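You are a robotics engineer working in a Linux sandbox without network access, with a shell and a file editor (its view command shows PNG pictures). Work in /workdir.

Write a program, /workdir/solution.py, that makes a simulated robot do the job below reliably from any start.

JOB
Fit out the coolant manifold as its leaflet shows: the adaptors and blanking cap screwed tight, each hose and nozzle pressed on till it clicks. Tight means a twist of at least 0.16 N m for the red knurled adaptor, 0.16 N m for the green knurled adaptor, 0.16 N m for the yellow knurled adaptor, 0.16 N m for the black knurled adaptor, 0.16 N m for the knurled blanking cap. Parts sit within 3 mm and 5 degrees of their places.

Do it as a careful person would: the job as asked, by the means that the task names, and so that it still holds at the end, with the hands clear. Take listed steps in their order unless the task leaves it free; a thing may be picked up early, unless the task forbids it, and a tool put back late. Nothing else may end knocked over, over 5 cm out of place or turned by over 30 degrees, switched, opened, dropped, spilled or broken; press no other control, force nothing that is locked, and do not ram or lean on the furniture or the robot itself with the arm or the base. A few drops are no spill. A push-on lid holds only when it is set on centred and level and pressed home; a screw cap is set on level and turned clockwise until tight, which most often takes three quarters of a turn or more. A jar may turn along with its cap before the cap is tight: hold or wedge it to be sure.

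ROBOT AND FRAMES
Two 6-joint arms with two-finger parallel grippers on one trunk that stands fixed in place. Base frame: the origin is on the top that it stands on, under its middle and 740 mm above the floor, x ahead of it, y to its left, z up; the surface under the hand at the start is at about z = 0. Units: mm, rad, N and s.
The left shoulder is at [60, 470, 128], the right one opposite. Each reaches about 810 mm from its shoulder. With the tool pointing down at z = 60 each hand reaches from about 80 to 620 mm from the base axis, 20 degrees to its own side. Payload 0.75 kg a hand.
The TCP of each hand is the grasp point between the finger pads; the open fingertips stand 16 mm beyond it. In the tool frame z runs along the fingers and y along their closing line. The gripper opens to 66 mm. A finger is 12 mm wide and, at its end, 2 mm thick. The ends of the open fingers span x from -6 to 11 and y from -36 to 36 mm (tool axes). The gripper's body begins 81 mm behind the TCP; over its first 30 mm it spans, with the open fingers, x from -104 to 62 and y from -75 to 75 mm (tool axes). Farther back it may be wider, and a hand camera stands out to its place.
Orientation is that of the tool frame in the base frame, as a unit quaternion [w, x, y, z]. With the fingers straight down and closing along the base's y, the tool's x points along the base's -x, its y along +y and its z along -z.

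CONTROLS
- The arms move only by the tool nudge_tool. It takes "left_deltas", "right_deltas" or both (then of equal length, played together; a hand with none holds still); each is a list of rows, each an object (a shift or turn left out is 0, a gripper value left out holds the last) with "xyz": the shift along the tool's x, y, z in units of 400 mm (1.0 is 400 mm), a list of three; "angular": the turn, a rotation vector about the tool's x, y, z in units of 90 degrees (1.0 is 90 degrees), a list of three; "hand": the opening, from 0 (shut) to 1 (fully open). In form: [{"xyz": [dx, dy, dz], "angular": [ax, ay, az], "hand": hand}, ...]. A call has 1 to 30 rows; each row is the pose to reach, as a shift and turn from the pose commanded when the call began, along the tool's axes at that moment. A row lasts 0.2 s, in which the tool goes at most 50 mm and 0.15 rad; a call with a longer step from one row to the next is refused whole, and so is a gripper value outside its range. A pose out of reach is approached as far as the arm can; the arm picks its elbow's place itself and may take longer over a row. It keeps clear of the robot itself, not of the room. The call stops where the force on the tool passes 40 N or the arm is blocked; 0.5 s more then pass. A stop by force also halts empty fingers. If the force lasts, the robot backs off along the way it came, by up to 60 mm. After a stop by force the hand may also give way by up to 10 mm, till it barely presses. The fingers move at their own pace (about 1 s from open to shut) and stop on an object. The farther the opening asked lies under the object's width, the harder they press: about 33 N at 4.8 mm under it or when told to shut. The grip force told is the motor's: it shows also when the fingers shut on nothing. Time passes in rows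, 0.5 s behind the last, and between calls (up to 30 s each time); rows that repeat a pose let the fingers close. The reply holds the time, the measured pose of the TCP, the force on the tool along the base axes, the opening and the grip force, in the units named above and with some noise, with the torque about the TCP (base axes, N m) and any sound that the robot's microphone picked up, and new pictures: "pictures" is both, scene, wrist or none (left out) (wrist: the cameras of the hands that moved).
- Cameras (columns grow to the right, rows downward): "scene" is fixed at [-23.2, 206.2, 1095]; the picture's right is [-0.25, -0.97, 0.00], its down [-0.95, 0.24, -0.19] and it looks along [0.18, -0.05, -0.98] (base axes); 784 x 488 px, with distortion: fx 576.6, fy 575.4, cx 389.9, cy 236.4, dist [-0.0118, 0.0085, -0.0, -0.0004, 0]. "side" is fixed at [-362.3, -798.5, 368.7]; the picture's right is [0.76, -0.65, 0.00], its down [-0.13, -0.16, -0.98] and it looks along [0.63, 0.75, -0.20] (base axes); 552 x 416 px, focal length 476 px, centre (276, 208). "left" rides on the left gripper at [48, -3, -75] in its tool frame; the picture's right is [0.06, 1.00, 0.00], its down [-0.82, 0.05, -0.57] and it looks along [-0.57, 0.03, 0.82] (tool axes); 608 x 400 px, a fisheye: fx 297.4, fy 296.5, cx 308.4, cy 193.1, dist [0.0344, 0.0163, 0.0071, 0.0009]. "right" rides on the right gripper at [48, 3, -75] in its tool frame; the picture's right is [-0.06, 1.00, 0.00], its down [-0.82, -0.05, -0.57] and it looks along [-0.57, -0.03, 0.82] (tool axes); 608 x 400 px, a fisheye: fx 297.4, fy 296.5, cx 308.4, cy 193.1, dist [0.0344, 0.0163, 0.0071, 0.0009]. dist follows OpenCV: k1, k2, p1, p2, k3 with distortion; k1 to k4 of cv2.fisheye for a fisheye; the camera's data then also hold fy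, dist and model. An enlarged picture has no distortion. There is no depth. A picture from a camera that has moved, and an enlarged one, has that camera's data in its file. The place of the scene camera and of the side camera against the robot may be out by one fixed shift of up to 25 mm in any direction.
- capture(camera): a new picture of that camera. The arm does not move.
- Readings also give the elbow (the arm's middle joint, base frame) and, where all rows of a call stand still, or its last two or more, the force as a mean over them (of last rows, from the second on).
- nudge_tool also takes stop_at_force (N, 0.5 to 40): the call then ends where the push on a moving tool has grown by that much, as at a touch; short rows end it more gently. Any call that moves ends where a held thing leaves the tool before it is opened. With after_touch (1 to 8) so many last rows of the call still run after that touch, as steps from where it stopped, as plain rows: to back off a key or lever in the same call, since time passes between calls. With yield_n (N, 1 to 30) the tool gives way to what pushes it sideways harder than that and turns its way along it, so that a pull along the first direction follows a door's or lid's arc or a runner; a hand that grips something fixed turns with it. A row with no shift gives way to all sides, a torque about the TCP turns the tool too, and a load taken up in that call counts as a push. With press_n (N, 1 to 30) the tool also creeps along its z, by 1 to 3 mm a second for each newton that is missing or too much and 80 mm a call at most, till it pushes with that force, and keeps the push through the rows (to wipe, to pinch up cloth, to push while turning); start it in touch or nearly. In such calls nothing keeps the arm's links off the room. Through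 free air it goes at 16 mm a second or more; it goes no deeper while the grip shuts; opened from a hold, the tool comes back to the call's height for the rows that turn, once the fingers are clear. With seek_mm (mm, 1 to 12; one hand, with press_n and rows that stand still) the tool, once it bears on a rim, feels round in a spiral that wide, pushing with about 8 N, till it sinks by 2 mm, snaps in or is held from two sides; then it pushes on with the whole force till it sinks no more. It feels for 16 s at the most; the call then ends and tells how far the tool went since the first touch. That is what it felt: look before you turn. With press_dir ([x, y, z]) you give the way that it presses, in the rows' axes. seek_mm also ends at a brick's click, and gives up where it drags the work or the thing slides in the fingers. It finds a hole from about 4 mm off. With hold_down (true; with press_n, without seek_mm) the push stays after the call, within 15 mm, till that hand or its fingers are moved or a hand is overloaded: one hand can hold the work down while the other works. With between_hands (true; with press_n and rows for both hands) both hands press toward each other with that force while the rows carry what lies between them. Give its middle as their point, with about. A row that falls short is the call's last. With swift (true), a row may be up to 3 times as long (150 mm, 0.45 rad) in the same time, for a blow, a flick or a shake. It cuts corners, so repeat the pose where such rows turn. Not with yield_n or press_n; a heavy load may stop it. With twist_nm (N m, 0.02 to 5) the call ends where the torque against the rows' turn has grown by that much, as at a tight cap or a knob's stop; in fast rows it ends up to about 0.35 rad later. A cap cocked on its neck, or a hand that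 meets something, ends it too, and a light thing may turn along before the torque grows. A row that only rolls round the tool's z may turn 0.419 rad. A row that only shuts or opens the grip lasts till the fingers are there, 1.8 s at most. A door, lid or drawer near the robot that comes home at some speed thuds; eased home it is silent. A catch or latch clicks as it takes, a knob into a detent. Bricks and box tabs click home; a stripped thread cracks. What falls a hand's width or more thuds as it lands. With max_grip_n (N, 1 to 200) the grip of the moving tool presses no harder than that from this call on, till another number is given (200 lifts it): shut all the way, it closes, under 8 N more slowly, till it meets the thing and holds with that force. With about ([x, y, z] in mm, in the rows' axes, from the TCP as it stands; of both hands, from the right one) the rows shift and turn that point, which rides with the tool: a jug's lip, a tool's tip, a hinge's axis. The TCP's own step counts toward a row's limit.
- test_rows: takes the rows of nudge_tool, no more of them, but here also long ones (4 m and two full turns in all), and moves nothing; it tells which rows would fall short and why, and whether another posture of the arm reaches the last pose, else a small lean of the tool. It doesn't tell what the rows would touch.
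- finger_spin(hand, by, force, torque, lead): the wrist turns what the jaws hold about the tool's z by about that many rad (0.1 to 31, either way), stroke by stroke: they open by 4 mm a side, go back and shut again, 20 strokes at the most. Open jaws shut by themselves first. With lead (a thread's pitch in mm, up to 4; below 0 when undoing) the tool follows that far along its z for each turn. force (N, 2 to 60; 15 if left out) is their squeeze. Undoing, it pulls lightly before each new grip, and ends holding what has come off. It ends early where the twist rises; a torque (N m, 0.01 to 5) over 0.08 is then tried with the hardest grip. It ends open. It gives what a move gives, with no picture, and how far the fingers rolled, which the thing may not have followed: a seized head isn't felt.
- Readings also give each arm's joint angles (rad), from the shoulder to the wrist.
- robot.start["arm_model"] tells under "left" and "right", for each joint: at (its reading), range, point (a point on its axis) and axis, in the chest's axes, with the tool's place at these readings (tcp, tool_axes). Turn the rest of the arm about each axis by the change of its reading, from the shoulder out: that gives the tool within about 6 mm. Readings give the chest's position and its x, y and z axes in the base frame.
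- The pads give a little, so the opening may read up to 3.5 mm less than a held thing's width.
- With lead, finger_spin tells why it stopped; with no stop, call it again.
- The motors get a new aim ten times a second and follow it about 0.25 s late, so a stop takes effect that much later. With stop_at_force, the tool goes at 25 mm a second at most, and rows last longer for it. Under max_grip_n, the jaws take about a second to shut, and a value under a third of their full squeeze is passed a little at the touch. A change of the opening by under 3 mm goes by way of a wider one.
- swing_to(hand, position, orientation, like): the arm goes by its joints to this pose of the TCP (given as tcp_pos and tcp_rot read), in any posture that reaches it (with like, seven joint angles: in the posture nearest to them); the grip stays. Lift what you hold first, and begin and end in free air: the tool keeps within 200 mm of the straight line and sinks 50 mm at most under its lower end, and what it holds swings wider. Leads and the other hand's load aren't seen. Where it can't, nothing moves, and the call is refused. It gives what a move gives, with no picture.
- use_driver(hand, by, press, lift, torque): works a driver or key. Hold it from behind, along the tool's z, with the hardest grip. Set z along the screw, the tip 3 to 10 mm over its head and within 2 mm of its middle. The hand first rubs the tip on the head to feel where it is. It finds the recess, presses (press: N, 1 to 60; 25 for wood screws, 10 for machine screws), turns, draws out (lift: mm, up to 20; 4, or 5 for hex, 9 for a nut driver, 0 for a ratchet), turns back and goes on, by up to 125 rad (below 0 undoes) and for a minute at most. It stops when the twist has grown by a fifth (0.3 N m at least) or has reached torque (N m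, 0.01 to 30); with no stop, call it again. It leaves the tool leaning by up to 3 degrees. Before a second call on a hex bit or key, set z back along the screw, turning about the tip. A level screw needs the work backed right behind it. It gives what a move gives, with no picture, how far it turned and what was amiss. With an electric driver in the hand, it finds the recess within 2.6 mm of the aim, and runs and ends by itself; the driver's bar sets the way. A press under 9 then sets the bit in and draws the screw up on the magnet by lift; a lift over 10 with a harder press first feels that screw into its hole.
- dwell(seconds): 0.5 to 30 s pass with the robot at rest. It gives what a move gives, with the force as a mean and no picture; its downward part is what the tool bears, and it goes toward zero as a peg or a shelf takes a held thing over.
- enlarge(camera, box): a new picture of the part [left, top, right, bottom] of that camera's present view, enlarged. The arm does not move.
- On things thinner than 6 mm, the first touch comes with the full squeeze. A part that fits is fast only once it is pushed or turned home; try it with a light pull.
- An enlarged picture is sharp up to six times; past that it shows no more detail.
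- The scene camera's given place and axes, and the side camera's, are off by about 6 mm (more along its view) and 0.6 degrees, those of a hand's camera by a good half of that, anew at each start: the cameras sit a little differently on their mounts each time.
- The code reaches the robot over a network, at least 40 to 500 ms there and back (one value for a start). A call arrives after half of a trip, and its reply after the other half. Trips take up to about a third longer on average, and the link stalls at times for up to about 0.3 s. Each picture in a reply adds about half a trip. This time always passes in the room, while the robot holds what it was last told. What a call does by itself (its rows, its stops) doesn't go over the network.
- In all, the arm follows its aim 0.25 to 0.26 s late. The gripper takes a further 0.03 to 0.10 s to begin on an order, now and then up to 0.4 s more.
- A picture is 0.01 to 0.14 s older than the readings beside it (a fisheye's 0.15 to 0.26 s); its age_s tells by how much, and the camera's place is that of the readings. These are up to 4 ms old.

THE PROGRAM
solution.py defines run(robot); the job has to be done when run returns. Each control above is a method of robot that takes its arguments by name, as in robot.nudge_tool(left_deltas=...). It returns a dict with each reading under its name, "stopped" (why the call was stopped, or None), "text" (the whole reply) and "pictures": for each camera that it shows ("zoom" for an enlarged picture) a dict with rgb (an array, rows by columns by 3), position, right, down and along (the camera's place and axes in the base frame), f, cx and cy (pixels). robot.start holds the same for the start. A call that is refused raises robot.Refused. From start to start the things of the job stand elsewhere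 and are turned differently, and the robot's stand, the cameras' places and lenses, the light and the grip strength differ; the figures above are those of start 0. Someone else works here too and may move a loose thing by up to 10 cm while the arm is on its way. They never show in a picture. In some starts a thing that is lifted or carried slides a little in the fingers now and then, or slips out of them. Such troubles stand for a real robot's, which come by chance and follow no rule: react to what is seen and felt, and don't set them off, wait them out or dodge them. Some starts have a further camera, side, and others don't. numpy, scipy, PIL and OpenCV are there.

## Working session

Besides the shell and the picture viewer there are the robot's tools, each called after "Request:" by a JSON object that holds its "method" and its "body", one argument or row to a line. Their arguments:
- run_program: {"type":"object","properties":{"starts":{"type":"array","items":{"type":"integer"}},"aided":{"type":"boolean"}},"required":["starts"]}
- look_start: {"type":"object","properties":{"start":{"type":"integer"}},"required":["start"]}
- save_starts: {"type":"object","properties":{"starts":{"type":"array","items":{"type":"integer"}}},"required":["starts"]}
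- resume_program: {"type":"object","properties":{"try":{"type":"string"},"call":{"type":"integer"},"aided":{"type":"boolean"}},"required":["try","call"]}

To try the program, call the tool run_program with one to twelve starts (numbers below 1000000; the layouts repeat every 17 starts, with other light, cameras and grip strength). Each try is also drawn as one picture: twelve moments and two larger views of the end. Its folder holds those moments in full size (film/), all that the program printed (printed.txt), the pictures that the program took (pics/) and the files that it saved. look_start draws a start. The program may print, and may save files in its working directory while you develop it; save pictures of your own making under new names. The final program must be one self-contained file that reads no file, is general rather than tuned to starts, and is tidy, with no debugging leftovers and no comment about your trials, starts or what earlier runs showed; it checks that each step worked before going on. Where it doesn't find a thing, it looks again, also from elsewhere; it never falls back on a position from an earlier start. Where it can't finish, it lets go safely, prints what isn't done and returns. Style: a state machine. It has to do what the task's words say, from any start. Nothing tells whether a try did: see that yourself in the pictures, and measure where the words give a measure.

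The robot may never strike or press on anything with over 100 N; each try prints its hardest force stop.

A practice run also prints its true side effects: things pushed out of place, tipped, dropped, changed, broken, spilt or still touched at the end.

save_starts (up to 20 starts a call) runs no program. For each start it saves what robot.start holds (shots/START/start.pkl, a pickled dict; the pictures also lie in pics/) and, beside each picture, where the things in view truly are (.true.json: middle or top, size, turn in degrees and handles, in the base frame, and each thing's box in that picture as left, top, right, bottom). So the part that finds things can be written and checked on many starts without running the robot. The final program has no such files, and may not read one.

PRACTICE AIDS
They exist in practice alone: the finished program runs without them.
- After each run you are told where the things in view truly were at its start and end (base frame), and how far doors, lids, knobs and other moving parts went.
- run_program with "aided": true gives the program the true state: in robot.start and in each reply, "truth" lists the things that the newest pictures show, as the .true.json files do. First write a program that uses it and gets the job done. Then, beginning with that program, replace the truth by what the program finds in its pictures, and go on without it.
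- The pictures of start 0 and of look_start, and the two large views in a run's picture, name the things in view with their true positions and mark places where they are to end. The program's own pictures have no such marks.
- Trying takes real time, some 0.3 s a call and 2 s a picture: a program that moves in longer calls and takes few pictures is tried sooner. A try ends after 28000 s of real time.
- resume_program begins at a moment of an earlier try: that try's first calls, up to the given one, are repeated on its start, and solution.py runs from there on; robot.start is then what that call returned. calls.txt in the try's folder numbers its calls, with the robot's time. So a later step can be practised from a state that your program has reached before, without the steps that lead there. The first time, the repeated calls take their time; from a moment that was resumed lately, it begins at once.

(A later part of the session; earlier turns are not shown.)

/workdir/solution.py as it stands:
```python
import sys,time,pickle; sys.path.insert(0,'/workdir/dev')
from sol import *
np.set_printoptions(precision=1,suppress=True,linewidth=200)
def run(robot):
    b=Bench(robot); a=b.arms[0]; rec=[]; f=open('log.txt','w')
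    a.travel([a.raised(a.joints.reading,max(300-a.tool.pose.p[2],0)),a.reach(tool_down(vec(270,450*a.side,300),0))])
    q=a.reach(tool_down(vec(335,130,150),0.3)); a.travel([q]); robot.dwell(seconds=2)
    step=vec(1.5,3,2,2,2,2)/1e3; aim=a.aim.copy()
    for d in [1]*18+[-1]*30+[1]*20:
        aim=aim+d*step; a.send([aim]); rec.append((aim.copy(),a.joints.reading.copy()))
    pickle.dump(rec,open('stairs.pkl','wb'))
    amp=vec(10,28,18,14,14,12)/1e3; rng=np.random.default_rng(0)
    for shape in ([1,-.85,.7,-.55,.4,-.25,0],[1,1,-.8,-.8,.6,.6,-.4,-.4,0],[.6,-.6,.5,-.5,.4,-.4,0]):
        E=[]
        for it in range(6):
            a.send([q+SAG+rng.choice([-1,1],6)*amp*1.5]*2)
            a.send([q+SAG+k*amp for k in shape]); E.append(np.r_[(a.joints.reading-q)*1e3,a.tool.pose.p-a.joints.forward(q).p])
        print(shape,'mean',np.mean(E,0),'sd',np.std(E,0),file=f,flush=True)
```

View /workdir/v/a.png

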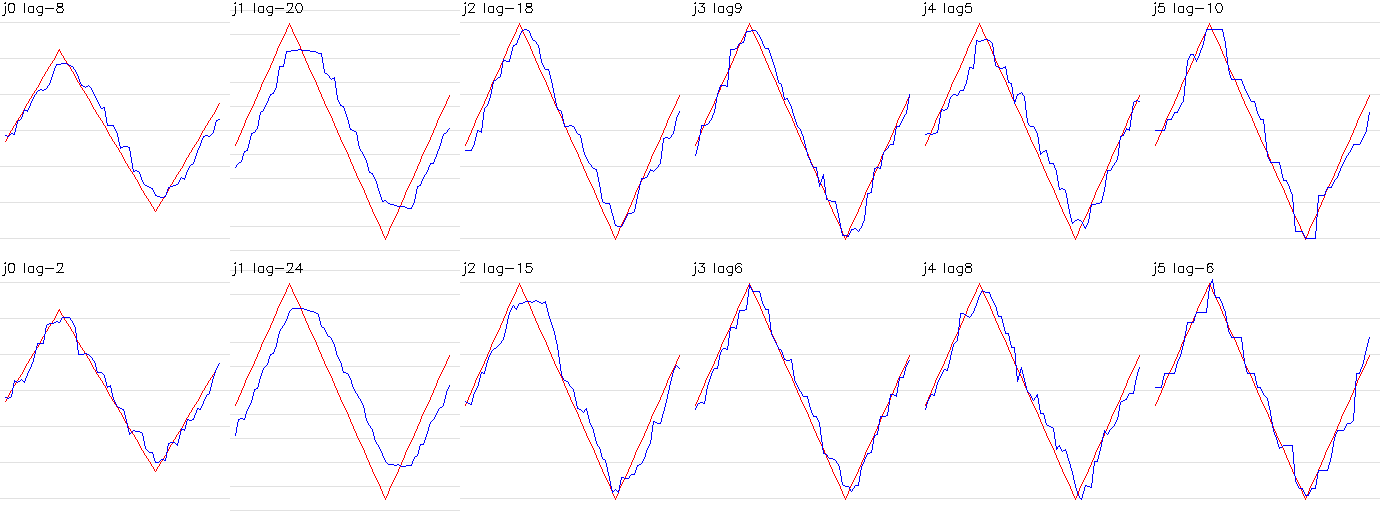

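```bash
cd /workdir && ls && ls src dev && wc -l src/*.py && cat dev/build.sh && cat src/10_geometry.py src/20_shapes.py
```

```text
dev
pics
runs
shots
solution.py
src
start0
v
dev:
__pycache__
an1.py
an2.py
an3.py
an4.py
an5.py
an6.py
an7.py
an8.py
base.py
build.sh
cache.py
collect.py
e1.py
e2.py
e3.py
e4.py
kin.py
mech.py
mont.py
off.py
offall.sh
sol.py
spy.py
vis0.py

src:
10_geometry.py
20_shapes.py
30_model.py
40_arm.py
50_bench.py
60_plan.py
70_job.py
  121 src/10_geometry.py
  239 src/20_shapes.py
  329 src/30_model.py
  239 src/40_arm.py
  281 src/50_bench.py
  174 src/60_plan.py
  371 src/70_job.py
 1754 total
#!/bin/sh
# joins src/*.py into dev/sol.py ; with "final" also into solution.py
cd /workdir; python3 - <<'P'
import glob
open('dev/sol.py','w').write('\n\n\n'.join(open(f).read().strip('\n') for f in sorted(glob.glob('src/*.py')))+'\n')
P
[ "$1" = final ] && cp dev/sol.py solution.py; true
"""Fit out the coolant manifold as its leaflet shows.

The program keeps a model of the bench that it fits to every picture it takes.
The same fit calibrates the cameras and the arms' joint readings.  A state machine
then takes the parts in the leaflet's order: it finds each one, stands it up or
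hands it over by way of the bench where that is needed, fits it and checks it.

Units are mm, rad and N, in the base frame unless a name says otherwise.
"""
import enum
import functools
import itertools

import cv2
import numpy as np
from scipy.spatial.transform import Rotation

X, Y, Z = np.eye(3)
DEG = np.pi / 180


# ---------------------------------------------------------------- geometry

def vec(*values):
    return np.array(values, float)


def unit(v):
    return v / np.maximum(np.linalg.norm(v, axis=-1, keepdims=True), 1e-12)


def turn(rotvec):
    return cv2.Rodrigues(np.asarray(rotvec, float))[0]


def rotvec(matrix):
    return Rotation.from_matrix(matrix).as_rotvec()


def angle(a, b):
    return np.arctan2(np.linalg.norm(np.cross(a, b)), np.dot(a, b))


def align(a, b):
    """The smallest rotation that takes direction a to direction b."""
    axis = np.cross(a, b)
    if np.linalg.norm(axis) < 1e-9:
        axis = np.cross(a, X if abs(a[0]) < 0.9 else Y)
    return turn(unit(axis) * angle(a, b))


def skew(v):
    return np.array([[0, -v[2], v[1]], [v[2], 0, -v[0]], [-v[1], v[0], 0]])


def heading(yaw):
    return vec(np.cos(yaw), np.sin(yaw), 0)


def wrap(a):
    return (a + np.pi) % (2 * np.pi) - np.pi


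def ramp(value, zero, one):
    return np.clip((value - zero) / (one - zero), 0, 1)


def circle(radius, spacing):
    count = int(2 * np.pi * radius / spacing) + 4
    return np.arange(count) * 2 * np.pi / count


def grid(*axes):
    return np.stack(np.meshgrid(*axes, indexing="ij"), -1).reshape(-1, len(axes)).astype(float)


class Pose:
    """A rigid placement: origin p and axes R."""

    def __init__(self, p, R=np.eye(3)):
        self.p, self.R = np.array(p, float), R

    def __matmul__(self, other):
        return Pose(self.p + self.R @ other.p, self.R @ other.R)

    @property
    def axis(self):
        return self.R[:, 2]

    def inverse(self):
        return Pose(-self.R.T @ self.p, self.R.T)

    def apply(self, points):
        return points @ self.R.T + self.p

    def local(self, points):
        return (points - self.p) @ self.R

    def shifted(self, shift):
        return Pose(self.p + shift, self.R)

    def moved(self, twist):
        """Shifted by twist[:3] and turned about its own origin by twist[3:]."""
        return Pose(self.p + twist[:3], turn(twist[3:]) @ self.R)


def tool_down(p, yaw, pitch=0.0):
    """Fingers down, the camera looking towards yaw; pitch swings the fingers that way."""
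    return Pose(p, turn(Z * yaw) @ turn(Y * (np.pi - pitch)))


def tool_for(tool, local, target):
    """A tool pose changed as little as it takes to bring a round part, at local in the tool, to target."""
    now = tool @ local
    swing = align(now.axis, target.axis)
    return Pose(target.p + swing @ (tool.p - now.p), swing @ tool.R)


def axis_frame(p, axis):
    """A pose whose z is this axis and whose y is level."""
    return Pose(p, turn(Z * np.arctan2(axis[1], axis[0])) @ turn(Y * angle(axis, Z)))
# ---------------------------------------------------------------- shapes

class Colour:
    """A surface colour: its Lab contrast against the bench, and whether that can change sign."""

    def __init__(self, contrast, either_way=False, hue_width=25):
        self.contrast, self.hue_width = vec(*contrast), hue_width * DEG
        self.probe = np.append(self.contrast / (0.5 * self.contrast @ self.contrast), either_way)

    def likeness(self, lab):
        """How far (0 to 1) white-balanced Lab pixels look like this colour."""
        light, chroma = lab[..., 0], np.hypot(lab[..., 1], lab[..., 2])
        if self.contrast[0] < 0:
            return ramp(light, 34, 24) * ramp(chroma, 11, 6)
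        if self.contrast[0] > 0:
            return ramp(light, 58, 70) * ramp(chroma, 9, 5)
        hue = np.arctan2(lab[..., 2], lab[..., 1]) - np.arctan2(self.contrast[2], self.contrast[1])
        full = np.linalg.norm(self.contrast)
        return (ramp(abs(wrap(hue)), self.hue_width, 0.6 * self.hue_width)
                * ramp(chroma, 0.35 * full, 0.7 * full))


RED = Colour((0, 40, 26), hue_width=15)
GREEN = Colour((0, -32, 20))
YELLOW = Colour((0, 1, 52), hue_width=15)
ORANGE = Colour((0, 42, 50), hue_width=13)
BLUE = Colour((0, 10, -46))
BRASS = Colour((0, 4, 36))
BEIGE = Colour((0, -4, 14))
BROWN = Colour((0, 11, 24), hue_width=18)
BLACK = Colour((-28, 0, 0))
GREY = Colour((18, 0, 0), either_way=True)
PAPER = Colour((25, 0, 0))


def line_edges(lines, eye, spacing):
    """Points, normals and colour probes along straight edges (start, end, outward, probe)."""
    rows = [np.zeros((0, 10))]
    for start, end, outward, probe in lines:
        count = int(np.linalg.norm(end - start) / spacing) + 1
        points = start + np.outer((np.arange(count) + 0.5) / count, end - start)
        normals = unit(np.cross(points - eye, end - start))
        normals *= np.sign(normals @ outward)[:, None]
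        rows.append(np.hstack([points, normals, np.tile(probe, (count, 1))]))
    return np.vstack(rows)


class Lathe:
    """A solid of revolution: its (z, radius) profile from the foot up, and a bore or rim that shows on top."""
    spacing = 1.5

    def __init__(self, profile, colour=None, ring=0.0):
        self.z, self.r = np.array(profile, float).T
        self.colour, self.ring, self.outlines = colour, ring, {}
        self.height, self.radius = float(self.z[-1]), float(self.r.max())
        self.middle = Z * self.height / 2
        self.size = np.hypot(self.height / 2, self.radius)
        levels = np.linspace(4, self.height - 4, min(int(self.height / 6) + 1, 24))
        self.spheres = np.outer(levels, Z), self.radius_at(levels)
        around = np.array([heading(a) for a in np.arange(10) * np.pi / 5])
        self.skin = np.vstack([around * self.radius_at(z) + Z * z for z in
                               np.linspace(0, self.height, int(self.height / 9) + 2)])

    def radius_at(self, z):
        return np.interp(z, self.z, self.r)

    def distance(self, points):
        z = points[..., 2]
        side = np.hypot(points[..., 0], points[..., 1]) - self.radius_at(z)
        end = np.maximum(-z, z - self.height)
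        return np.hypot(np.maximum(side, 0), np.maximum(end, 0)) + np.minimum(np.maximum(side, end), 0)

    def depth(self, axis):
        """How far the solid reaches below its foot's centre when its axis points along axis."""
        return np.max(self.r * np.hypot(axis[0], axis[1]) - self.z * axis[2])

    def edges(self, eye):
        sight = eye - self.middle
        key = round(angle(sight, Z) / (3 * DEG) - 0.5), round(4 * np.log(np.linalg.norm(sight)))
        if key not in self.outlines:
            slant = (key[0] + 0.5) * 3 * DEG
            self.outlines[key] = self.outline(
                self.middle + np.exp(key[1] / 4) * vec(np.sin(slant), 0, np.cos(slant)))
        spin = Pose(np.zeros(3), turn(Z * np.arctan2(eye[1], eye[0])))
        return transform_edges(self.outlines[key], spin)

    def outline(self, eye):
        """The silhouette and the ring on the top face, from an eye in the x-z plane."""
        z, r = np.r_[0, self.z, self.height], np.r_[0, self.r, 0]
        length = np.hypot(np.diff(z), np.diff(r))
        out, up = np.diff(z) / length, -np.diff(r) / length
        rows = []
        for i in range(1, len(length)):
            facing = out[i] * r[i] - up[i] * (eye[2] - z[i])
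            if abs(facing) < abs(out[i] * eye[0]):
                count = int(length[i] / self.spacing) + 1
                rows += [(z[i] + t * (z[i + 1] - z[i]), r[i] + t * (r[i + 1] - r[i]),
                          side * np.arccos(facing / (out[i] * eye[0])), out[i], up[i])
                         for t in (np.arange(count) + 0.5) / count for side in (-1, 1)]
            if out[i - 1] * up[i] > up[i - 1] * out[i]:
                for a in circle(r[i], self.spacing):
                    below, above = (out[k] * (eye[0] * np.cos(a) - r[i]) + up[k] * (eye[2] - z[i])
                                    for k in (i - 1, i))
                    if below * above < 0:
                        w = below / (below - above)
                        rows.append((z[i], r[i], a, out[i - 1] + w * (out[i] - out[i - 1]),
                                     up[i - 1] + w * (up[i] - up[i - 1])))
        z, r, a, out, up = np.array(rows).T
        points = np.stack([r * np.cos(a), r * np.sin(a), z], 1)
        normals = unit(np.stack([out * np.cos(a), out * np.sin(a), up], 1))
        rays = (points + 0.35 * normals)[:, None] + unit(points - eye)[:, None] * np.arange(-60, 60, 0.7)[:, None]
        edges = np.hstack([points, normals, np.tile(self.colour.probe, (len(points), 1))])
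        edges = edges[(self.distance(rays) > 0).all(1)]
        if self.ring and eye[2] - self.height > 0.1 * (14 - self.ring) * eye[0] + 20:
            radial = np.array([heading(a) for a in circle(self.ring, self.spacing)])
            points = radial * self.ring + Z * self.height
            normals = unit(np.cross(points - eye, np.cross(radial, Z)))
            normals *= -np.sign((normals * radial).sum(1))[:, None]
            edges = np.vstack([edges, np.hstack([points, normals, np.tile(self.colour.probe, (len(points), 1))])])
        return edges


class Block:
    """A box standing on its origin; pictures are matched to its outline, or on bare metal to its top face."""
    spacing = 6.0

    def __init__(self, half_x, half_y, height, colour=None):
        self.half, self.colour, self.height = vec(half_x, half_y, height / 2), colour, height
        self.middle, self.size = Z * height / 2, np.linalg.norm(self.half)
        self.skin = self.middle + self.half * grid(*[(-1, 1)] * 3)

    def distance(self, points):
        gap = abs(points - self.middle) - self.half
        return np.linalg.norm(np.maximum(gap, 0), axis=-1) + np.minimum(gap.max(-1), 0)

    def hides(self, eye, points):
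        with np.errstate(divide="ignore", invalid="ignore"):
            cuts = [(self.middle + side * self.half - eye) / (points - eye) for side in (-1, 1)]
        enter, leave = np.minimum(*cuts).max(-1), np.maximum(*cuts).min(-1)
        return (enter < leave) & (enter > 0) & (enter < 1 - 2 / np.linalg.norm(points - eye, axis=-1))

    def edges(self, eye):
        lines = []
        for out, along in ((X, Y), (-X, Y), (Y, X), (-Y, X)):
            level = -Z if eye @ out > self.half @ abs(out) and not self.colour.probe[3] else Z
            ends = [self.middle + self.half * (out + level + side * along) for side in (-1, 1)]
            lines.append((*ends, out + 0.5 * level, self.colour.probe))
        return line_edges(lines, eye, self.spacing)


class Label:
    """A colour patch on the face of the manifold that looks towards -x."""
    spacing, middle, size = 2.0, np.zeros(3), 16.0

    def __init__(self, colour):
        self.colour = colour

    def edges(self, eye):
        half = vec(0, 12, 11)
        lines = [(half * (out - along), half * (out + along), out, self.colour.probe)
                 for out, along in ((Z, Y), (-Z, Y), (Y, Z), (-Y, Z))]
        return line_edges(lines if unit(eye)[0] < -0.25 else [], eye, self.spacing)


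class OpenFingers:
    """The edges of the fully open fingers that the hand's camera sees against the bench."""
    spacing, middle, size, colour = 2.0, np.zeros(3), 40.0, BLACK

    @classmethod
    def edges(cls, eye):
        near_tip, far_tip, far_root = vec(7.57, 32.85, 16.17), vec(-1.4, 32.65, 15.58), vec(-22.6, 38.3, -46.1)
        back_tip, back_root = vec(8.6, 33.6, 15.7), vec(14.2, 45.1, -11.6)
        lines = [(near_tip, far_tip, -Y), (far_tip, far_root, -Y), (back_tip, back_root, Y)]
        return line_edges([(a * flip, b * flip, out * flip, BLACK.probe) for a, b, out in lines
                           for flip in (vec(1, 1, 1), vec(1, -1, 1))], eye, cls.spacing)


def transform_edges(edges, pose):
    return np.hstack([pose.apply(edges[:, :3]), edges[:, 3:6] @ pose.R.T, edges[:, 6:]])


def ball(centre, start, end):
    return [(z, np.sqrt(7.33 ** 2 - (z - centre) ** 2)) for z in np.linspace(start, end, 6)]


def adaptor(colour):
    return Lathe([(0, 13), (16.5, 13), (18, 11.5), (18.01, 8.3), (20.5, 5)] + ball(25.9, 21, 31), colour,
                 ring=0 if colour is BLACK else 3.3)


def hose(links):
    profile = []
    for z in np.arange(links) * HOSE_LINK:
        profile += [(z + (z > 0), 10.75), (z + 8.4, 10.75), (z + 11.3, 9.5), (z + HOSE_LINK, 4.6)]
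    return Lathe(profile + ball(z + 20.6, z + 18.3, z + 25.5), BLUE, ring=3.3)


def nozzle(colour, spout, ring):
    return Lathe([(0, 10.75), (14, 10.75)] + spout, colour, ring)


HOSE_LINK = 17.55
SHAPES = {
    "red adaptor": adaptor(RED),
    "green adaptor": adaptor(GREEN),
    "yellow adaptor": adaptor(YELLOW),
    "black adaptor": adaptor(BLACK),
    "blanking cap": Lathe([(0, 13), (17, 13), (18, 12.3)], GREY, ring=12.3),
    "longest hose": hose(5),
    "long hose": hose(4),
    "medium hose": hose(3),
    "short hose": hose(2),
    "cone nozzle": nozzle(ORANGE, [(36, 3.2)], 0),
    "needle nozzle": nozzle(BLACK, [(24, 2.4), (50, 1.7)], 0),
    "flare nozzle": nozzle(YELLOW, [(19.5, 6.9), (36, 14)], 11.4),
    "stub nozzle": nozzle(GREY, [(24, 6.9)], 4.4),
}

# The leaflet: for each port, from the manifold's +y end, its label and its parts from the bottom up.
LEAFLET = [
    (RED, ["red adaptor", "longest hose", "cone nozzle"]),
    (GREEN, ["green adaptor", "medium hose", "needle nozzle"]),
    (None, ["blanking cap"]),
    (YELLOW, ["yellow adaptor", "short hose", "flare nozzle"]),
    (BLACK, ["black adaptor", "long hose", "stub nozzle"]),
]
PORT_PITCH = 54.0
MANIFOLD = Block(20.3, 135, 35, GREY)
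PORT = Lathe([(0, 9.4), (7.5, 9.4), (7.51, 5.5), (17.5, 5.5)], BRASS)
BOARD = Block(120, 57.5, 12, BEIGE)
WHEEL_BOARD = Block(125, 80, 12, BROWN)

# Things that are only kept clear of, each with its place on what carries it.
ON_ROBOT_STAND = [(Lathe([(0, 50), (40, 50), (41, 40), (90, 36), (500, 20)]), (0, 0, 0))]
ON_ROBOT_STAND += [(Lathe([(0, 110), (25, 110), (26, 65), (100, 65)]), (60, y, 0)) for y in (-470, 470)]
ON_MANIFOLD = [(Block(13, 8, 26), (33, 0, 0)), (Block(10, 12, 12), (30, 97, 0)), (Block(10, 12, 12), (30, -97, 0))]
ON_BOARD = [(Lathe([(0, 7), (7, 7)]), (x, y, 12)) for x in (-90, -30, 30, 90) for y in (-30, 30)]
ON_WHEEL_BOARD = [(Block(110, 62, 60), (0, 0, 0)), (Block(95, 215, 270), (255, -187, 0)),
                  (Lathe([(0, 32), (70, 32), (71, 20), (200, 20)]), (84, 38, 0))]
```

```bash
cd /workdir && cat src/30_model.py
```

```text
# ---------------------------------------------------------------- the model of the bench

class Estimate:
    """The unknown corrections to all frames, with their covariance."""

    def __init__(self):
        self.x, self.cov = np.zeros(0), np.zeros((0, 0))

    def reserve(self, sigma):
        block = slice(len(self.x), len(self.x) + len(sigma))
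        self.x, self.cov = np.pad(self.x, (0, len(sigma))), np.pad(self.cov, (0, len(sigma)))
        self.loosen(block, sigma)
        return block

    def loosen(self, block, sigma):
        self.cov[block, block] += np.diag(np.square(sigma))

    def fade(self, block, keep, sigma):
        """Keep only a share of what is known about a block; the rest returns to 0 +- sigma."""
        self.x[block] *= keep
        self.cov[block] *= keep
        self.cov[:, block] *= keep
        self.loosen(block, np.sqrt(1 - keep ** 2) * sigma)


def spread(shift, degrees):
    """Standard deviations of a pose: mm along, and degrees about, each axis."""
    return np.r_[np.broadcast_to(shift, 3), np.broadcast_to(degrees, 3) * DEG]


def twist_map(point):
    """Takes a twist about the base origin to the motion of a point and its rotation."""
    return np.block([[np.eye(3), -skew(point)], [np.zeros((3, 3)), np.eye(3)]])


class Frame:
    """A pose on top of a parent frame, corrected by six unknowns in the parent's axes."""

    def __init__(self, estimate, base, sigma, parent=None):
        self.estimate, self.base, self.parent = estimate, base, parent
        self.block = estimate.reserve(sigma)

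    def place(self, base, sigma, parent=None):
        self.base, self.parent = base, parent
        self.estimate.fade(self.block, 0, sigma)

    @property
    def local(self):
        return self.base.moved(self.estimate.x[self.block])

    @property
    def pose(self):
        return self.parent.pose @ self.local if self.parent else self.local

    def jacobian(self):
        """The frame's twist about the base origin for a change in each unknown."""
        if self.parent:
            jacobian, axes = self.parent.jacobian(), self.parent.pose.R
        else:
            jacobian, axes = np.zeros((6, len(self.estimate.x))), np.eye(3)
        jacobian[:, self.block] = twist_map(-self.pose.p) @ np.kron(np.eye(2), axes)
        return jacobian


class Thing(Frame):
    """A frame with a shape."""

    def __init__(self, estimate, shape, base, sigma, parent=None):
        super().__init__(estimate, base, sigma, parent)
        self.shape = shape

    @property
    def middle(self):
        return self.pose.apply(self.shape.middle)


class Fixed:
    """A shape at a known place on a parent frame."""

    def __init__(self, shape, local, parent):
        self.shape, self.local, self.parent = shape, local, parent

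    @property
    def pose(self):
        return self.parent.pose @ self.local

    def jacobian(self):
        return self.parent.jacobian()


class Part(Thing):
    """One of the parts; its status is 'lost', 'loose', 'held', 'seated' or 'fitted'."""

    def __init__(self, estimate, name, column, level):
        super().__init__(estimate, SHAPES[name], Pose(np.zeros(3)), np.zeros(6))
        self.name, self.column, self.level, self.status = name, column, level, "lost"
        self.tries, self.searches = 0, 0


# ---------------------------------------------------------------- pictures

def balanced_lab(rgb):
    """Lab pixels, scaled so that the bench is a middle grey."""
    image = cv2.GaussianBlur(rgb.astype(np.float32) / 255, (0, 0), 0.7)
    some, grey = image[::4, ::4].reshape(-1, 3), np.full(3, 0.5, np.float32)
    for limit in (0.2, 0.08):
        level = some / grey
        plain = (np.ptp(level, axis=1) < limit * level[:, 1]) & (abs(level[:, 1] - 1) < 0.45)
        if plain.sum() > 100:
            grey = np.median(some[plain], axis=0)
    return cv2.cvtColor(np.clip(image * (0.5 / grey), 0, 1), cv2.COLOR_RGB2LAB)


def camera_pose(shot):
    u, _, v = np.linalg.svd(np.stack([shot["right"], shot["down"], shot["along"]], 1))
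    return Pose(shot["position"], u @ v)


class Lens:
    """The projection of a pinhole, distorted or fisheye camera."""

    def __init__(self, shot):
        self.focal, self.centre = vec(shot["f"], shot.get("fy", shot["f"])), vec(shot["cx"], shot["cy"])
        k = shot.get("dist", np.zeros(5))
        if shot.get("model") == "fisheye":
            self.angles = t = np.linspace(0, 1.6, 800)
            self.radii = t * np.polyval([k[3], k[2], k[1], k[0], 1], t * t)
        else:
            self.angles = np.linspace(0, 1.1, 4000)
            t = np.tan(self.angles)
            self.radii = t * np.polyval([k[4], k[1], k[0], 1], t * t)

    def project(self, points):
        off = np.maximum(np.hypot(points[..., 0], points[..., 1]), 1e-9)
        radius = np.interp(np.arctan2(off, points[..., 2]), self.angles, self.radii, right=99)
        return self.centre + self.focal * points[..., :2] * (radius / off)[..., None]

    def rays(self, pixels):
        flat = (pixels - self.centre) / self.focal
        slant = np.interp(np.linalg.norm(flat, axis=-1), self.radii, self.angles)[..., None]
        return np.concatenate([unit(flat) * np.sin(slant), np.cos(slant)], -1)


def sample(image, pixels):
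    flat = np.ascontiguousarray(pixels, np.float32).reshape(len(pixels), -1, 2)
    values = cv2.remap(image, flat, None, cv2.INTER_LINEAR, borderMode=cv2.BORDER_REPLICATE)
    return values.reshape(pixels.shape[:-1] + image.shape[2:])


def top_view(shots):
    """Scene pictures redrawn as one picture from the same place, looking straight down."""
    eye, scale = vec(*shots[0]["position"]), 1.4
    view = {"position": eye, "right": -Y, "down": -X, "along": -Z, "f": scale * eye[2],
            "cx": scale * (490 - eye[1]), "cy": scale * (680 - eye[0])}
    rows, columns = np.mgrid[:int(700 * scale), :int(1040 * scale)]
    bench = np.stack([680 - rows / scale, 490 - columns / scale, 0 * rows], -1)
    total, weights = 0, 0
    for shot in shots:
        pixels = Lens(shot).project(camera_pose(shot).local(bench))
        margin = np.minimum(pixels, np.array(shot["rgb"].shape[1::-1]) - 1 - pixels).min(-1)
        weight = (ramp(margin, 0, 20) * shot["f"] ** 4)[..., None].astype(np.float32)
        total, weights = total + weight * sample(shot["rgb"], pixels), weights + weight
    return dict(view, rgb=total / np.maximum(weights, 1e-6), blank=weights[..., 0] == 0)


class Picture:
    """A picture with the camera's estimated pose and what stood in its way."""

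    def __init__(self, shot, camera, arm=None):
        self.lab, self.lens, self.camera, self.arm = balanced_lab(shot["rgb"]), Lens(shot), camera, arm
        shown = np.pad(~shot.get("blank", np.zeros(self.lab.shape[:2], bool))[1:-1, 1:-1], 1)
        self.shown = cv2.erode(shown.astype(np.uint8), np.ones((9, 9)))
        self.pose, self.robot_spheres = camera.pose, []
        if arm:
            self.reading, self.opening = arm.joints.reading, arm.opening
        self.spheres, self.blocks = [], []

    def project(self, points):
        return self.lens.project(self.pose.local(points))

    def put_in_view(self, things):
        self.spheres = self.robot_spheres + [
            (thing, thing.pose.apply(thing.shape.spheres[0]), thing.shape.spheres[1])
            for thing in things if isinstance(thing.shape, Lathe)]
        self.blocks = [(thing, thing.pose) for thing in things if isinstance(thing.shape, Block)]

    def sees(self, points, owner=None):
        """Which points are in the picture with nothing but their owner before them."""
        column, row = np.clip(self.project(points), 0, np.array(self.shown.shape[::-1]) - 1).astype(int).T
        free = self.shown[row, column] > 0
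        if not free.any() or (owner and owner.shape is OpenFingers):
            return free
        eye = self.pose.p
        reach = np.linalg.norm(points - eye, axis=1)
        rays = (points - eye) / reach[:, None]
        others = [s for s in self.spheres if s[0] is not owner]
        if others:
            centres, radii = np.vstack([s[1] for s in others]) - eye, np.concatenate([s[2] for s in others])
            along = rays @ centres.T
            hit = ((centres ** 2).sum(1) - along ** 2 < (radii + 1) ** 2) & (along > 0)
            free &= ~(hit & (along < reach[:, None] + 0.3 * radii)).any(1)
        for thing, pose in self.blocks:
            if thing is not owner:
                free &= ~thing.shape.hides(pose.local(eye), pose.local(points))
        if self.arm:
            mount, steps = self.camera.local, np.arange(20, 115, 4.0)
            path = mount.p + (rays @ self.pose.R @ mount.R.T)[:, None] * steps[:, None]
            free &= ~(inside_fingers(path, self.opening) & (steps < reach[:, None])).any(1)
        return free


class Sighting:
    """The outline of one shape as one picture should show it."""

    def __init__(self, picture, shape, pose, owner=None):
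        self.picture, self.shape, self.middle = picture, shape, pose.apply(shape.middle)
        edges = transform_edges(shape.edges(pose.local(picture.pose.p)), pose)
        self.whole = len(edges)
        edges = edges[picture.sees(edges[:, :3], owner)] if len(edges) else edges
        self.points, self.normals, self.probes = edges[:, :3], edges[:, 3:6], edges[:, 6:]
        self.pixels = picture.project(self.points)
        step = 10 * (picture.project(self.points + 0.1 * self.normals) - self.pixels)
        self.across = unit(step)
        self.scale = np.median(np.linalg.norm(step, axis=1)) if len(edges) else 0.0

    def __bool__(self):
        return bool(len(self.points) >= 6 and self.scale > 0.45)

    def contrast(self, pixels, half_width, some=slice(None)):
        """The colour step across the outline, were its points at these pixels; about 1 at a true edge."""
        across, probes = half_width * self.across[some, None], self.probes[some, None]
        step = sample(self.picture.lab, pixels - across) - sample(self.picture.lab, pixels + across)
        value = (step * probes[..., :3]).sum(-1)
        return np.where(probes[..., 3] > 0, abs(value), value)

    def scores(self, shifts, half_width):
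        """How well the outline fits when shifted by each of these pixel offsets."""
        some = slice(None, None, len(self.points) // 40 + 1)
        return np.clip(self.contrast(self.pixels[some, None] + shifts, half_width, some), -0.3, 1).mean(0)

    def find_edges(self, reach):
        """For each point, the pixel offset to the best edge near it, and how far to trust that."""
        offsets = np.linspace(-2.5, 2.5, 41) * reach
        value = self.contrast(self.pixels[:, None] + self.across[:, None] * offsets[:, None], 1.0)
        peak = np.pad((value[:, 1:-1] >= value[:, 2:]) & (value[:, 1:-1] > value[:, :-2]), ((0, 0), (1, 1)))
        value = np.minimum(value, 1.5) * peak
        best = (value * np.exp(-0.2 * (offsets / reach) ** 2)).argmax(1)
        strength = ramp(value[np.arange(len(best)), best], 0.15, 0.5)
        return offsets[best], strength / (1 + (offsets[best] / reach) ** 4)

    def equations(self, offsets, trust, noise):
        """Normal equations for the shape's twist against the camera, with blur and model error taken out."""
        lever = np.cross(self.points - self.middle, self.normals)
        rows = np.hstack([self.normals, lever, self.normals, lever, np.ones((len(lever), 1))])
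        weight = trust * min(1, self.shape.spacing * self.scale / 3) * (self.scale / noise) ** 2
        h, b = rows.T * weight @ rows, rows.T * weight @ (offsets / self.scale)
        slack = 0.1 + 0.25 * noise / self.scale
        h[6:, 6:] += np.diag(np.r_[[slack] * 3, [slack / self.shape.size] * 3, 2 * slack] ** -2)
        share = np.linalg.solve(h[6:, 6:], h[6:, :6]).T
        about = twist_map(self.middle)
        return about.T @ (h[:6, :6] - share @ h[6:, :6]) @ about, about.T @ (b[:6] - share @ b[6:])

    def support(self):
        """The share of the visible outline that the picture confirms."""
        return self.find_edges(1.2)[1].mean()


def absorb(estimate, picture, things):
    """Correct the estimate so that the things' outlines fit the picture."""
    prior, prior_cov = estimate.x.copy(), estimate.cov.copy()

    def sightings():
        picture.pose, own = picture.camera.pose, picture.camera.jacobian()
        picture.put_in_view(things)
        found = [(thing, Sighting(picture, thing.shape, thing.pose, thing)) for thing in things if thing.shape.colour]
        return [(thing, seen, thing.jacobian() - own) for thing, seen in found if seen]

    def solve(measured):
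        h, b = np.zeros_like(prior_cov), np.zeros_like(prior)
        for motion, (h_twist, b_twist) in measured:
            h += motion.T @ h_twist @ motion
            b += motion.T @ b_twist
        gain = np.linalg.inv(np.eye(len(b)) + prior_cov @ h)
        estimate.x += gain @ (prior_cov @ b - (estimate.x - prior))
        estimate.cov = gain @ prior_cov
        estimate.cov = (estimate.cov + estimate.cov.T) / 2

    for _ in range(3):
        small = [entry for entry in sightings() if entry[1].shape.size < 60]
        doubts = [pixel_doubt(seen, motion @ estimate.cov @ motion.T) for _, seen, motion in small]
        if max(doubts, default=0) < 2:
            break
        solve([(motion, seen.equations(seen.across @ shift, np.ones(len(seen.points)), 5.0))
               for (_, seen, motion), shift in zip(small, search(picture, small, doubts)) if shift is not None])
    for reach in (3, 2, 1.5, 1, 1):
        solve([(motion, seen.equations(*seen.find_edges(reach), 0.6 * reach)) for _, seen, motion in sightings()])
    picture.pose = picture.camera.pose
    picture.put_in_view(things)


def pixel_doubt(seen, cov):
    sight = unit(seen.middle - seen.picture.pose.p)
    sideways = (np.eye(3) - np.outer(sight, sight)) @ twist_map(seen.middle)[:3]
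    return seen.scale * np.sqrt(max(np.linalg.eigvalsh(sideways @ cov @ sideways.T)[-1], 0))


def search(picture, entries, doubts):
    """Where each outline is in the picture, as a pixel shift; things on the bench shift together."""
    on_bench = [not (picture.arm and thing.parent is picture.arm.tool) for thing, _, _ in entries]
    bench_doubts = [doubt for doubt, flag in zip(doubts, on_bench) if flag]
    common = np.zeros(2)
    if bench_doubts and min(bench_doubts) > 5:
        steps = np.arange(-27, 28) * 3.0
        shifts, votes = grid(steps, steps), 0
        for (_, seen, _), flag in zip(entries, on_bench):
            if flag:
                scores = seen.scores(shifts, 2.5).reshape(len(steps), -1).astype(np.float32)
                best_near = cv2.GaussianBlur(cv2.dilate(scores, np.ones((7, 7))), (0, 0), 1.5)
                votes = votes + np.sqrt(len(seen.points)) * best_near.ravel() ** 2
        common = shifts[np.argmax(votes * np.exp(-0.02 * (shifts ** 2).sum(1) / np.median(bench_doubts) ** 2))]
        doubts = [min(doubt, 6) if flag else doubt for doubt, flag in zip(doubts, on_bench)]
    found = []
    for (_, seen, _), doubt, flag in zip(entries, doubts, on_bench):
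        steps = np.linspace(-1, 1, 25) * min(3 * doubt + 3, 42)
        shifts = grid(steps, steps)
        scores = seen.scores(shifts + flag * common, max(1.5, steps[1] - steps[0]))
        best = np.argmax(scores * np.exp(-0.3 * (shifts ** 2).sum(1) / steps[0] ** 2))
        found.append(shifts[best] + flag * common if scores[best] > 0.5 else None)
    return found
```

```bash
cd /workdir && cat src/40_arm.py
```

```text
# ---------------------------------------------------------------- the arms

UPPER_ARM, FOREARM, HAND_LENGTH, ELBOW_BEND = 305.9, 300.0, 200.0, 0.196
JOINT_LOW = vec(-3.05, -1.81, 0.42, -3.05, 0.3, -3.05)
JOINT_HIGH = vec(3.05, 1.22, 3.1, 3.05, 2.19, 3.05)
SAG = vec(0, -20, -6, 0, 0, 0) / 1000  # a joint's aim less its reading, at rest
PLAY = vec(2, 10, 5, 3, 2, 2) / 1000  # how far friction lets a joint trail its aim
FULL_OPENING = 66.0

# A finger's cross-sections along the tool's z: its extent in x, and in y beyond half the opening.
FINGER_Z = vec(-81, -50, -15, 0, 16)
FINGER_X = vec(-32, -27, -12, -7, -1.5), vec(34, 30, 16, 12, 7.6)
FINGER_Y = vec(8, 5.6, 2.5, 1.2, 0), vec(38, 32, 16, 9, 2)


def finger_section(z):
    return [np.interp(z, FINGER_Z, side) for side in FINGER_X + FINGER_Y]


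def inside_fingers(points, opening):
    x, y, z = points[..., 0], abs(points[..., 1]) - opening / 2, points[..., 2]
    back, front, inner, outer = finger_section(z)
    return (z < 18.5) & (x > back - 2) & (x < front + 2) & (y > inner - 1.5) & (y < outer + 2)


@functools.lru_cache(64)
def hand_spheres(opening):
    """The fingers as bare points and the gripper's body and cameras as spheres, in the tool frame."""
    rows = []
    for z in (16, 11, 6, 0, -7, -15, -23, -32, -41, -50, -65):
        back, front, inner, outer = finger_section(z)
        rows += [(x, side * (opening / 2 + y), z, 0) for side in (-1, 1) for y in (inner, outer)
                 for x in np.linspace(back, front, 3 if z > -20 else 5)]
    rows += [(x, y, -94, 14) for x in (-20, 0, 20) for y in np.linspace(-62, 62, 7)]
    rows += [(50, y, z, 15) for y in (-12, 12) for z in (-79, -100)]
    rows += [(x, y, z, 17) for x in (-88, -65, -42) for y in (-12, 12) for z in (-110, -135)]
    rows += [(0, 0, z, 42) for z in (-125, -160, -200)]
    rows = np.array(rows, float)
    return rows[:, :3], rows[:, 3]


class Joints:
    """An arm's kinematics; as a frame, the tool's pose from the joint readings and their unknown offsets."""

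    def __init__(self, estimate, shoulder):
        self.estimate, self.shoulder, self.reading = estimate, shoulder, None
        self.block = estimate.reserve(vec(1.5, 1.5, 1.5, 2.5, 2.5, 2.5) * DEG)

    @property
    def offsets(self):
        return self.estimate.x[self.block]

    @property
    def pose(self):
        return self.forward(self.reading + self.offsets)

    def chain(self, q):
        """The six joint axes, a point on each, and the tool's pose."""
        waist = turn(Z * q[0])
        elbow = self.shoulder + waist @ turn(Y * (q[1] + ELBOW_BEND))[:, 2] * UPPER_ARM
        forearm = waist @ turn(Y * (q[1] + q[2]))
        wrist = elbow + forearm[:, 2] * FOREARM
        hand = forearm @ turn(Z * q[3]) @ turn(Y * q[4])
        axes = np.array([Z, waist[:, 1], waist[:, 1], forearm[:, 2], hand[:, 1], hand[:, 2]])
        points = np.array([self.shoulder, self.shoulder, elbow, wrist, wrist, wrist])
        return axes, points, Pose(wrist + hand[:, 2] * HAND_LENGTH, hand @ turn(Z * q[5]))

    def forward(self, q):
        return self.chain(q)[2]

    def inverse(self, pose):
        """Joint angles for a pose; out of reach, those of the stretched arm."""
        w = pose.p - pose.axis * HAND_LENGTH - self.shoulder
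        waist = np.arctan2(w[1], w[0])
        elbow = np.arccos(np.clip((w @ w - UPPER_ARM ** 2 - FOREARM ** 2) / (2 * UPPER_ARM * FOREARM), -1, 1))
        lift = (np.arctan2(np.hypot(w[0], w[1]), w[2])
                - np.arctan2(FOREARM * np.sin(elbow), UPPER_ARM + FOREARM * np.cos(elbow)))
        m = (turn(Z * waist) @ turn(Y * (lift + elbow))).T @ pose.R
        return vec(waist, lift - ELBOW_BEND, elbow + ELBOW_BEND, np.arctan2(m[1, 2], m[0, 2]),
                   np.arccos(np.clip(m[2, 2], -1, 1)), np.arctan2(m[2, 1], -m[2, 0]))

    def jacobian(self):
        axes, points, _ = self.chain(self.reading + self.offsets)
        jacobian = np.zeros((6, len(self.estimate.x)))
        jacobian[:, self.block] = np.vstack([np.cross(points, axes).T, axes.T])
        return jacobian

    def link_spheres(self, q):
        _, points, _ = self.chain(q)
        steps = np.linspace(0, 1, 7)[:, None]
        centres = np.vstack([points[k] + steps * (points[k + 1] - points[k]) for k in (1, 2)])
        return centres[3:], np.repeat([55.0, 40.0], len(steps))[3:]

    def between(self, start, end, shift, swing):
        """Evenly spaced angles after start and up to end, the tool moving by no more than these steps."""
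        poses = [self.forward(q) for q in np.linspace(start, end, 9)]
        pace = max(max(np.linalg.norm(b.p - a.p) / shift, np.linalg.norm(rotvec(a.R.T @ b.R)) / swing)
                   for a, b in zip(poses, poses[1:]))
        return list(np.linspace(start, end, int(max(8 * pace, abs(end - start).max() / swing)) + 2)[1:])


class Trouble(Exception):
    """A step did not go as planned."""


class Arm:
    """One arm: what it reads, what it was last told, and the frames that ride on it."""
    FLEX = spread(0.7, 0.15)

    def __init__(self, robot, estimate, name):
        self.robot, self.estimate, self.name = robot, estimate, name
        self.side = 1 if name == "left" else -1
        self.joints = Joints(estimate, vec(60, 470 * self.side, 128.2))
        self.read(robot.start)
        self.tool = Frame(estimate, Pose(np.zeros(3)), self.FLEX, self.joints)
        mount = self.joints.pose.inverse() @ camera_pose(robot.start["pictures"][name])
        self.mount = Pose(vec(48, -3 * self.side, -75), mount.R)
        self.camera = Frame(estimate, self.mount, spread(4, 0.35), self.tool)
        self.fingers = Thing(estimate, OpenFingers, Pose(np.zeros(3)), spread(0.3, 0.1), self.tool)
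        self.last_seen = self.joints.reading
        self.aim, self.strain = self.joints.reading + SAG, np.zeros(6)

    def read(self, reply):
        """The joint angles, refined so that they give the finer position reading."""
        reading = np.delete(reply[self.name + "_joint angles"], 2) * vec(-self.side, 1, 1, -self.side, 1, -self.side)
        axes, points, pose = self.joints.chain(reading)
        motion = np.cross(axes, pose.p - points).T
        self.joints.reading = reading + np.linalg.pinv(motion) @ (reply[self.name + "_tcp_pos"] - pose.p)
        self.opening = reply[self.name + "_opening"]

    def picture(self, shot):
        self.joints.reading = self.joints.inverse(camera_pose(shot) @ self.mount.inverse())
        return Picture(shot, self.camera, self)

    def recall(self, picture):
        """Take up the posture of a picture; the farther from the last, the less is known of the flex."""
        self.joints.reading = picture.reading
        change = np.linalg.norm(picture.reading - self.last_seen)
        self.estimate.fade(self.tool.block, 0.95 * np.exp(-change / 0.4), self.FLEX)
        self.last_seen = picture.reading

    def spheres(self):
        centres, radii = self.joints.link_spheres(self.joints.reading + self.joints.offsets)
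        hand, hand_radii = hand_spheres(self.opening)
        return self, np.vstack([centres, self.tool.pose.apply(hand)]), np.r_[radii, hand_radii + 12]

    def solve(self, tool, margin=0.0):
        """The readings at which the tool truly has this pose, or None if the arm can't take it."""
        reading = self.joints.inverse(tool @ self.tool.local.inverse()) - self.joints.offsets
        return reading if (reading > JOINT_LOW + margin).all() and (reading < JOINT_HIGH - margin).all() else None

    def reach(self, tool):
        reading = self.solve(tool)
        if reading is None:
            raise Trouble("a pose is out of reach")
        return reading

    def raised(self, reading, rise):
        """A posture with the hand higher, and drawn in if the arm is too short for that."""
        pose = self.joints.forward(reading).shifted(Z * rise)
        wrist = pose.p - pose.axis * HAND_LENGTH - self.joints.shoulder
        room = np.sqrt(max(595 ** 2 - wrist[2] ** 2, 1)) / np.linalg.norm(wrist[:2])
        pose = pose.shifted(wrist * (X + Y) * min(room - 1, 0))
        higher = reading + wrap(self.joints.inverse(pose) - reading)
        return np.clip(higher, JOINT_LOW, JOINT_HIGH) if rise else reading

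    def nudge(self, rows, **options):
        reply = self.robot.nudge_tool(**{self.name + "_deltas": rows}, **options)
        self.read(reply)
        if reply["stopped"] or options:
            self.aim, self.strain = self.joints.reading + SAG, np.zeros(6)
        if reply["stopped"] and not options:
            raise Trouble(reply["stopped"])
        return reply

    def send(self, aims):
        for first in range(0, len(aims), 24):
            base, some = self.joints.forward(self.aim).inverse(), aims[first:first + 24]
            self.aim = some[-1]
            self.nudge([{"xyz": (step.p / 400).tolist(), "angular": (rotvec(step.R) / (np.pi / 2)).tolist()}
                        for step in (base @ self.joints.forward(aim) for aim in some)])

    def follow(self, readings):
        """Move through these readings, taking up a joint's play wherever it turns round."""
        last = self.joints.reading
        trail = np.clip(self.aim - SAG - last, -PLAY, PLAY)
        self.strain += self.aim - SAG - last - trail
        self.aim, aims = last + SAG + trail, []
        for reading in readings:
            trail = trail + (np.sign(reading - last) * PLAY - trail) * ramp(abs(reading - last), 0, 0.004)
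            aims.append(reading + SAG + trail)
            last = reading
        self.send(aims)

    def relax(self):
        """Take off the push that has built up since the last touch began."""
        self.send([self.joints.reading + SAG - self.strain])
        self.aim, self.strain = self.joints.reading + SAG, np.zeros(6)

    def travel(self, postures):
        readings = [self.joints.reading]
        for posture in postures:
            readings += self.joints.between(readings[-1], posture, 32, 0.1) + [posture]
        self.follow(readings[1:])

    def settle(self, tool, tolerance=0.5):
        for _ in range(5):
            error = self.tool.pose.p - tool.p
            if np.linalg.norm(error[:2]) < tolerance and abs(error[2]) < 2 and angle(self.tool.pose.axis, tool.axis) < 0.01:
                break
            self.follow(self.joints.between(self.joints.reading, self.reach(tool), 15, 0.06))

    def lift(self, rise):
        """Go straight up, as far as the arm can."""
        start, reading = self.tool.pose, self.joints.reading
        readings = [self.solve(start.shifted(Z * z)) for z in np.r_[2, 5, 10:rise:10, rise]]
        readings = list(itertools.takewhile(lambda q: q is not None and abs(q - reading).max() < 1.5, readings))
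        if readings:
            self.follow(readings + readings[-1:])

    def lower(self, tool, step, steer=True):
        """Go down to a pose step by step until something stops the hand; the height that is left."""
        gap, stalls = self.tool.pose.p[2] - tool.p[2], 0
        while gap > 0.5 and stalls < 2:
            drop = min(step, gap, 0.5 * gap + 1.5)
            below = tool.shifted(Z * (gap - drop)) if steer else self.tool.pose.shifted(-Z * drop)
            self.follow([self.reach(below)])
            last, gap = gap, self.tool.pose.p[2] - tool.p[2]
            stalls = stalls + 1 if last - gap < 0.35 * drop else 0
        return gap

    def grip(self, opening):
        self.nudge([{"hand": opening / FULL_OPENING}] * 2)

    def roll(self, by, **options):
        """Turn the hand about its own axis, clockwise as seen from behind."""
        steps = np.linspace(0, by, int(abs(by) / 0.35) + 2)[1:]
        self.aim = self.aim + vec(0, 0, 0, 0, 0, by)
        return self.nudge([{"angular": [0, 0, step / (np.pi / 2)]} for step in steps], **options)
```

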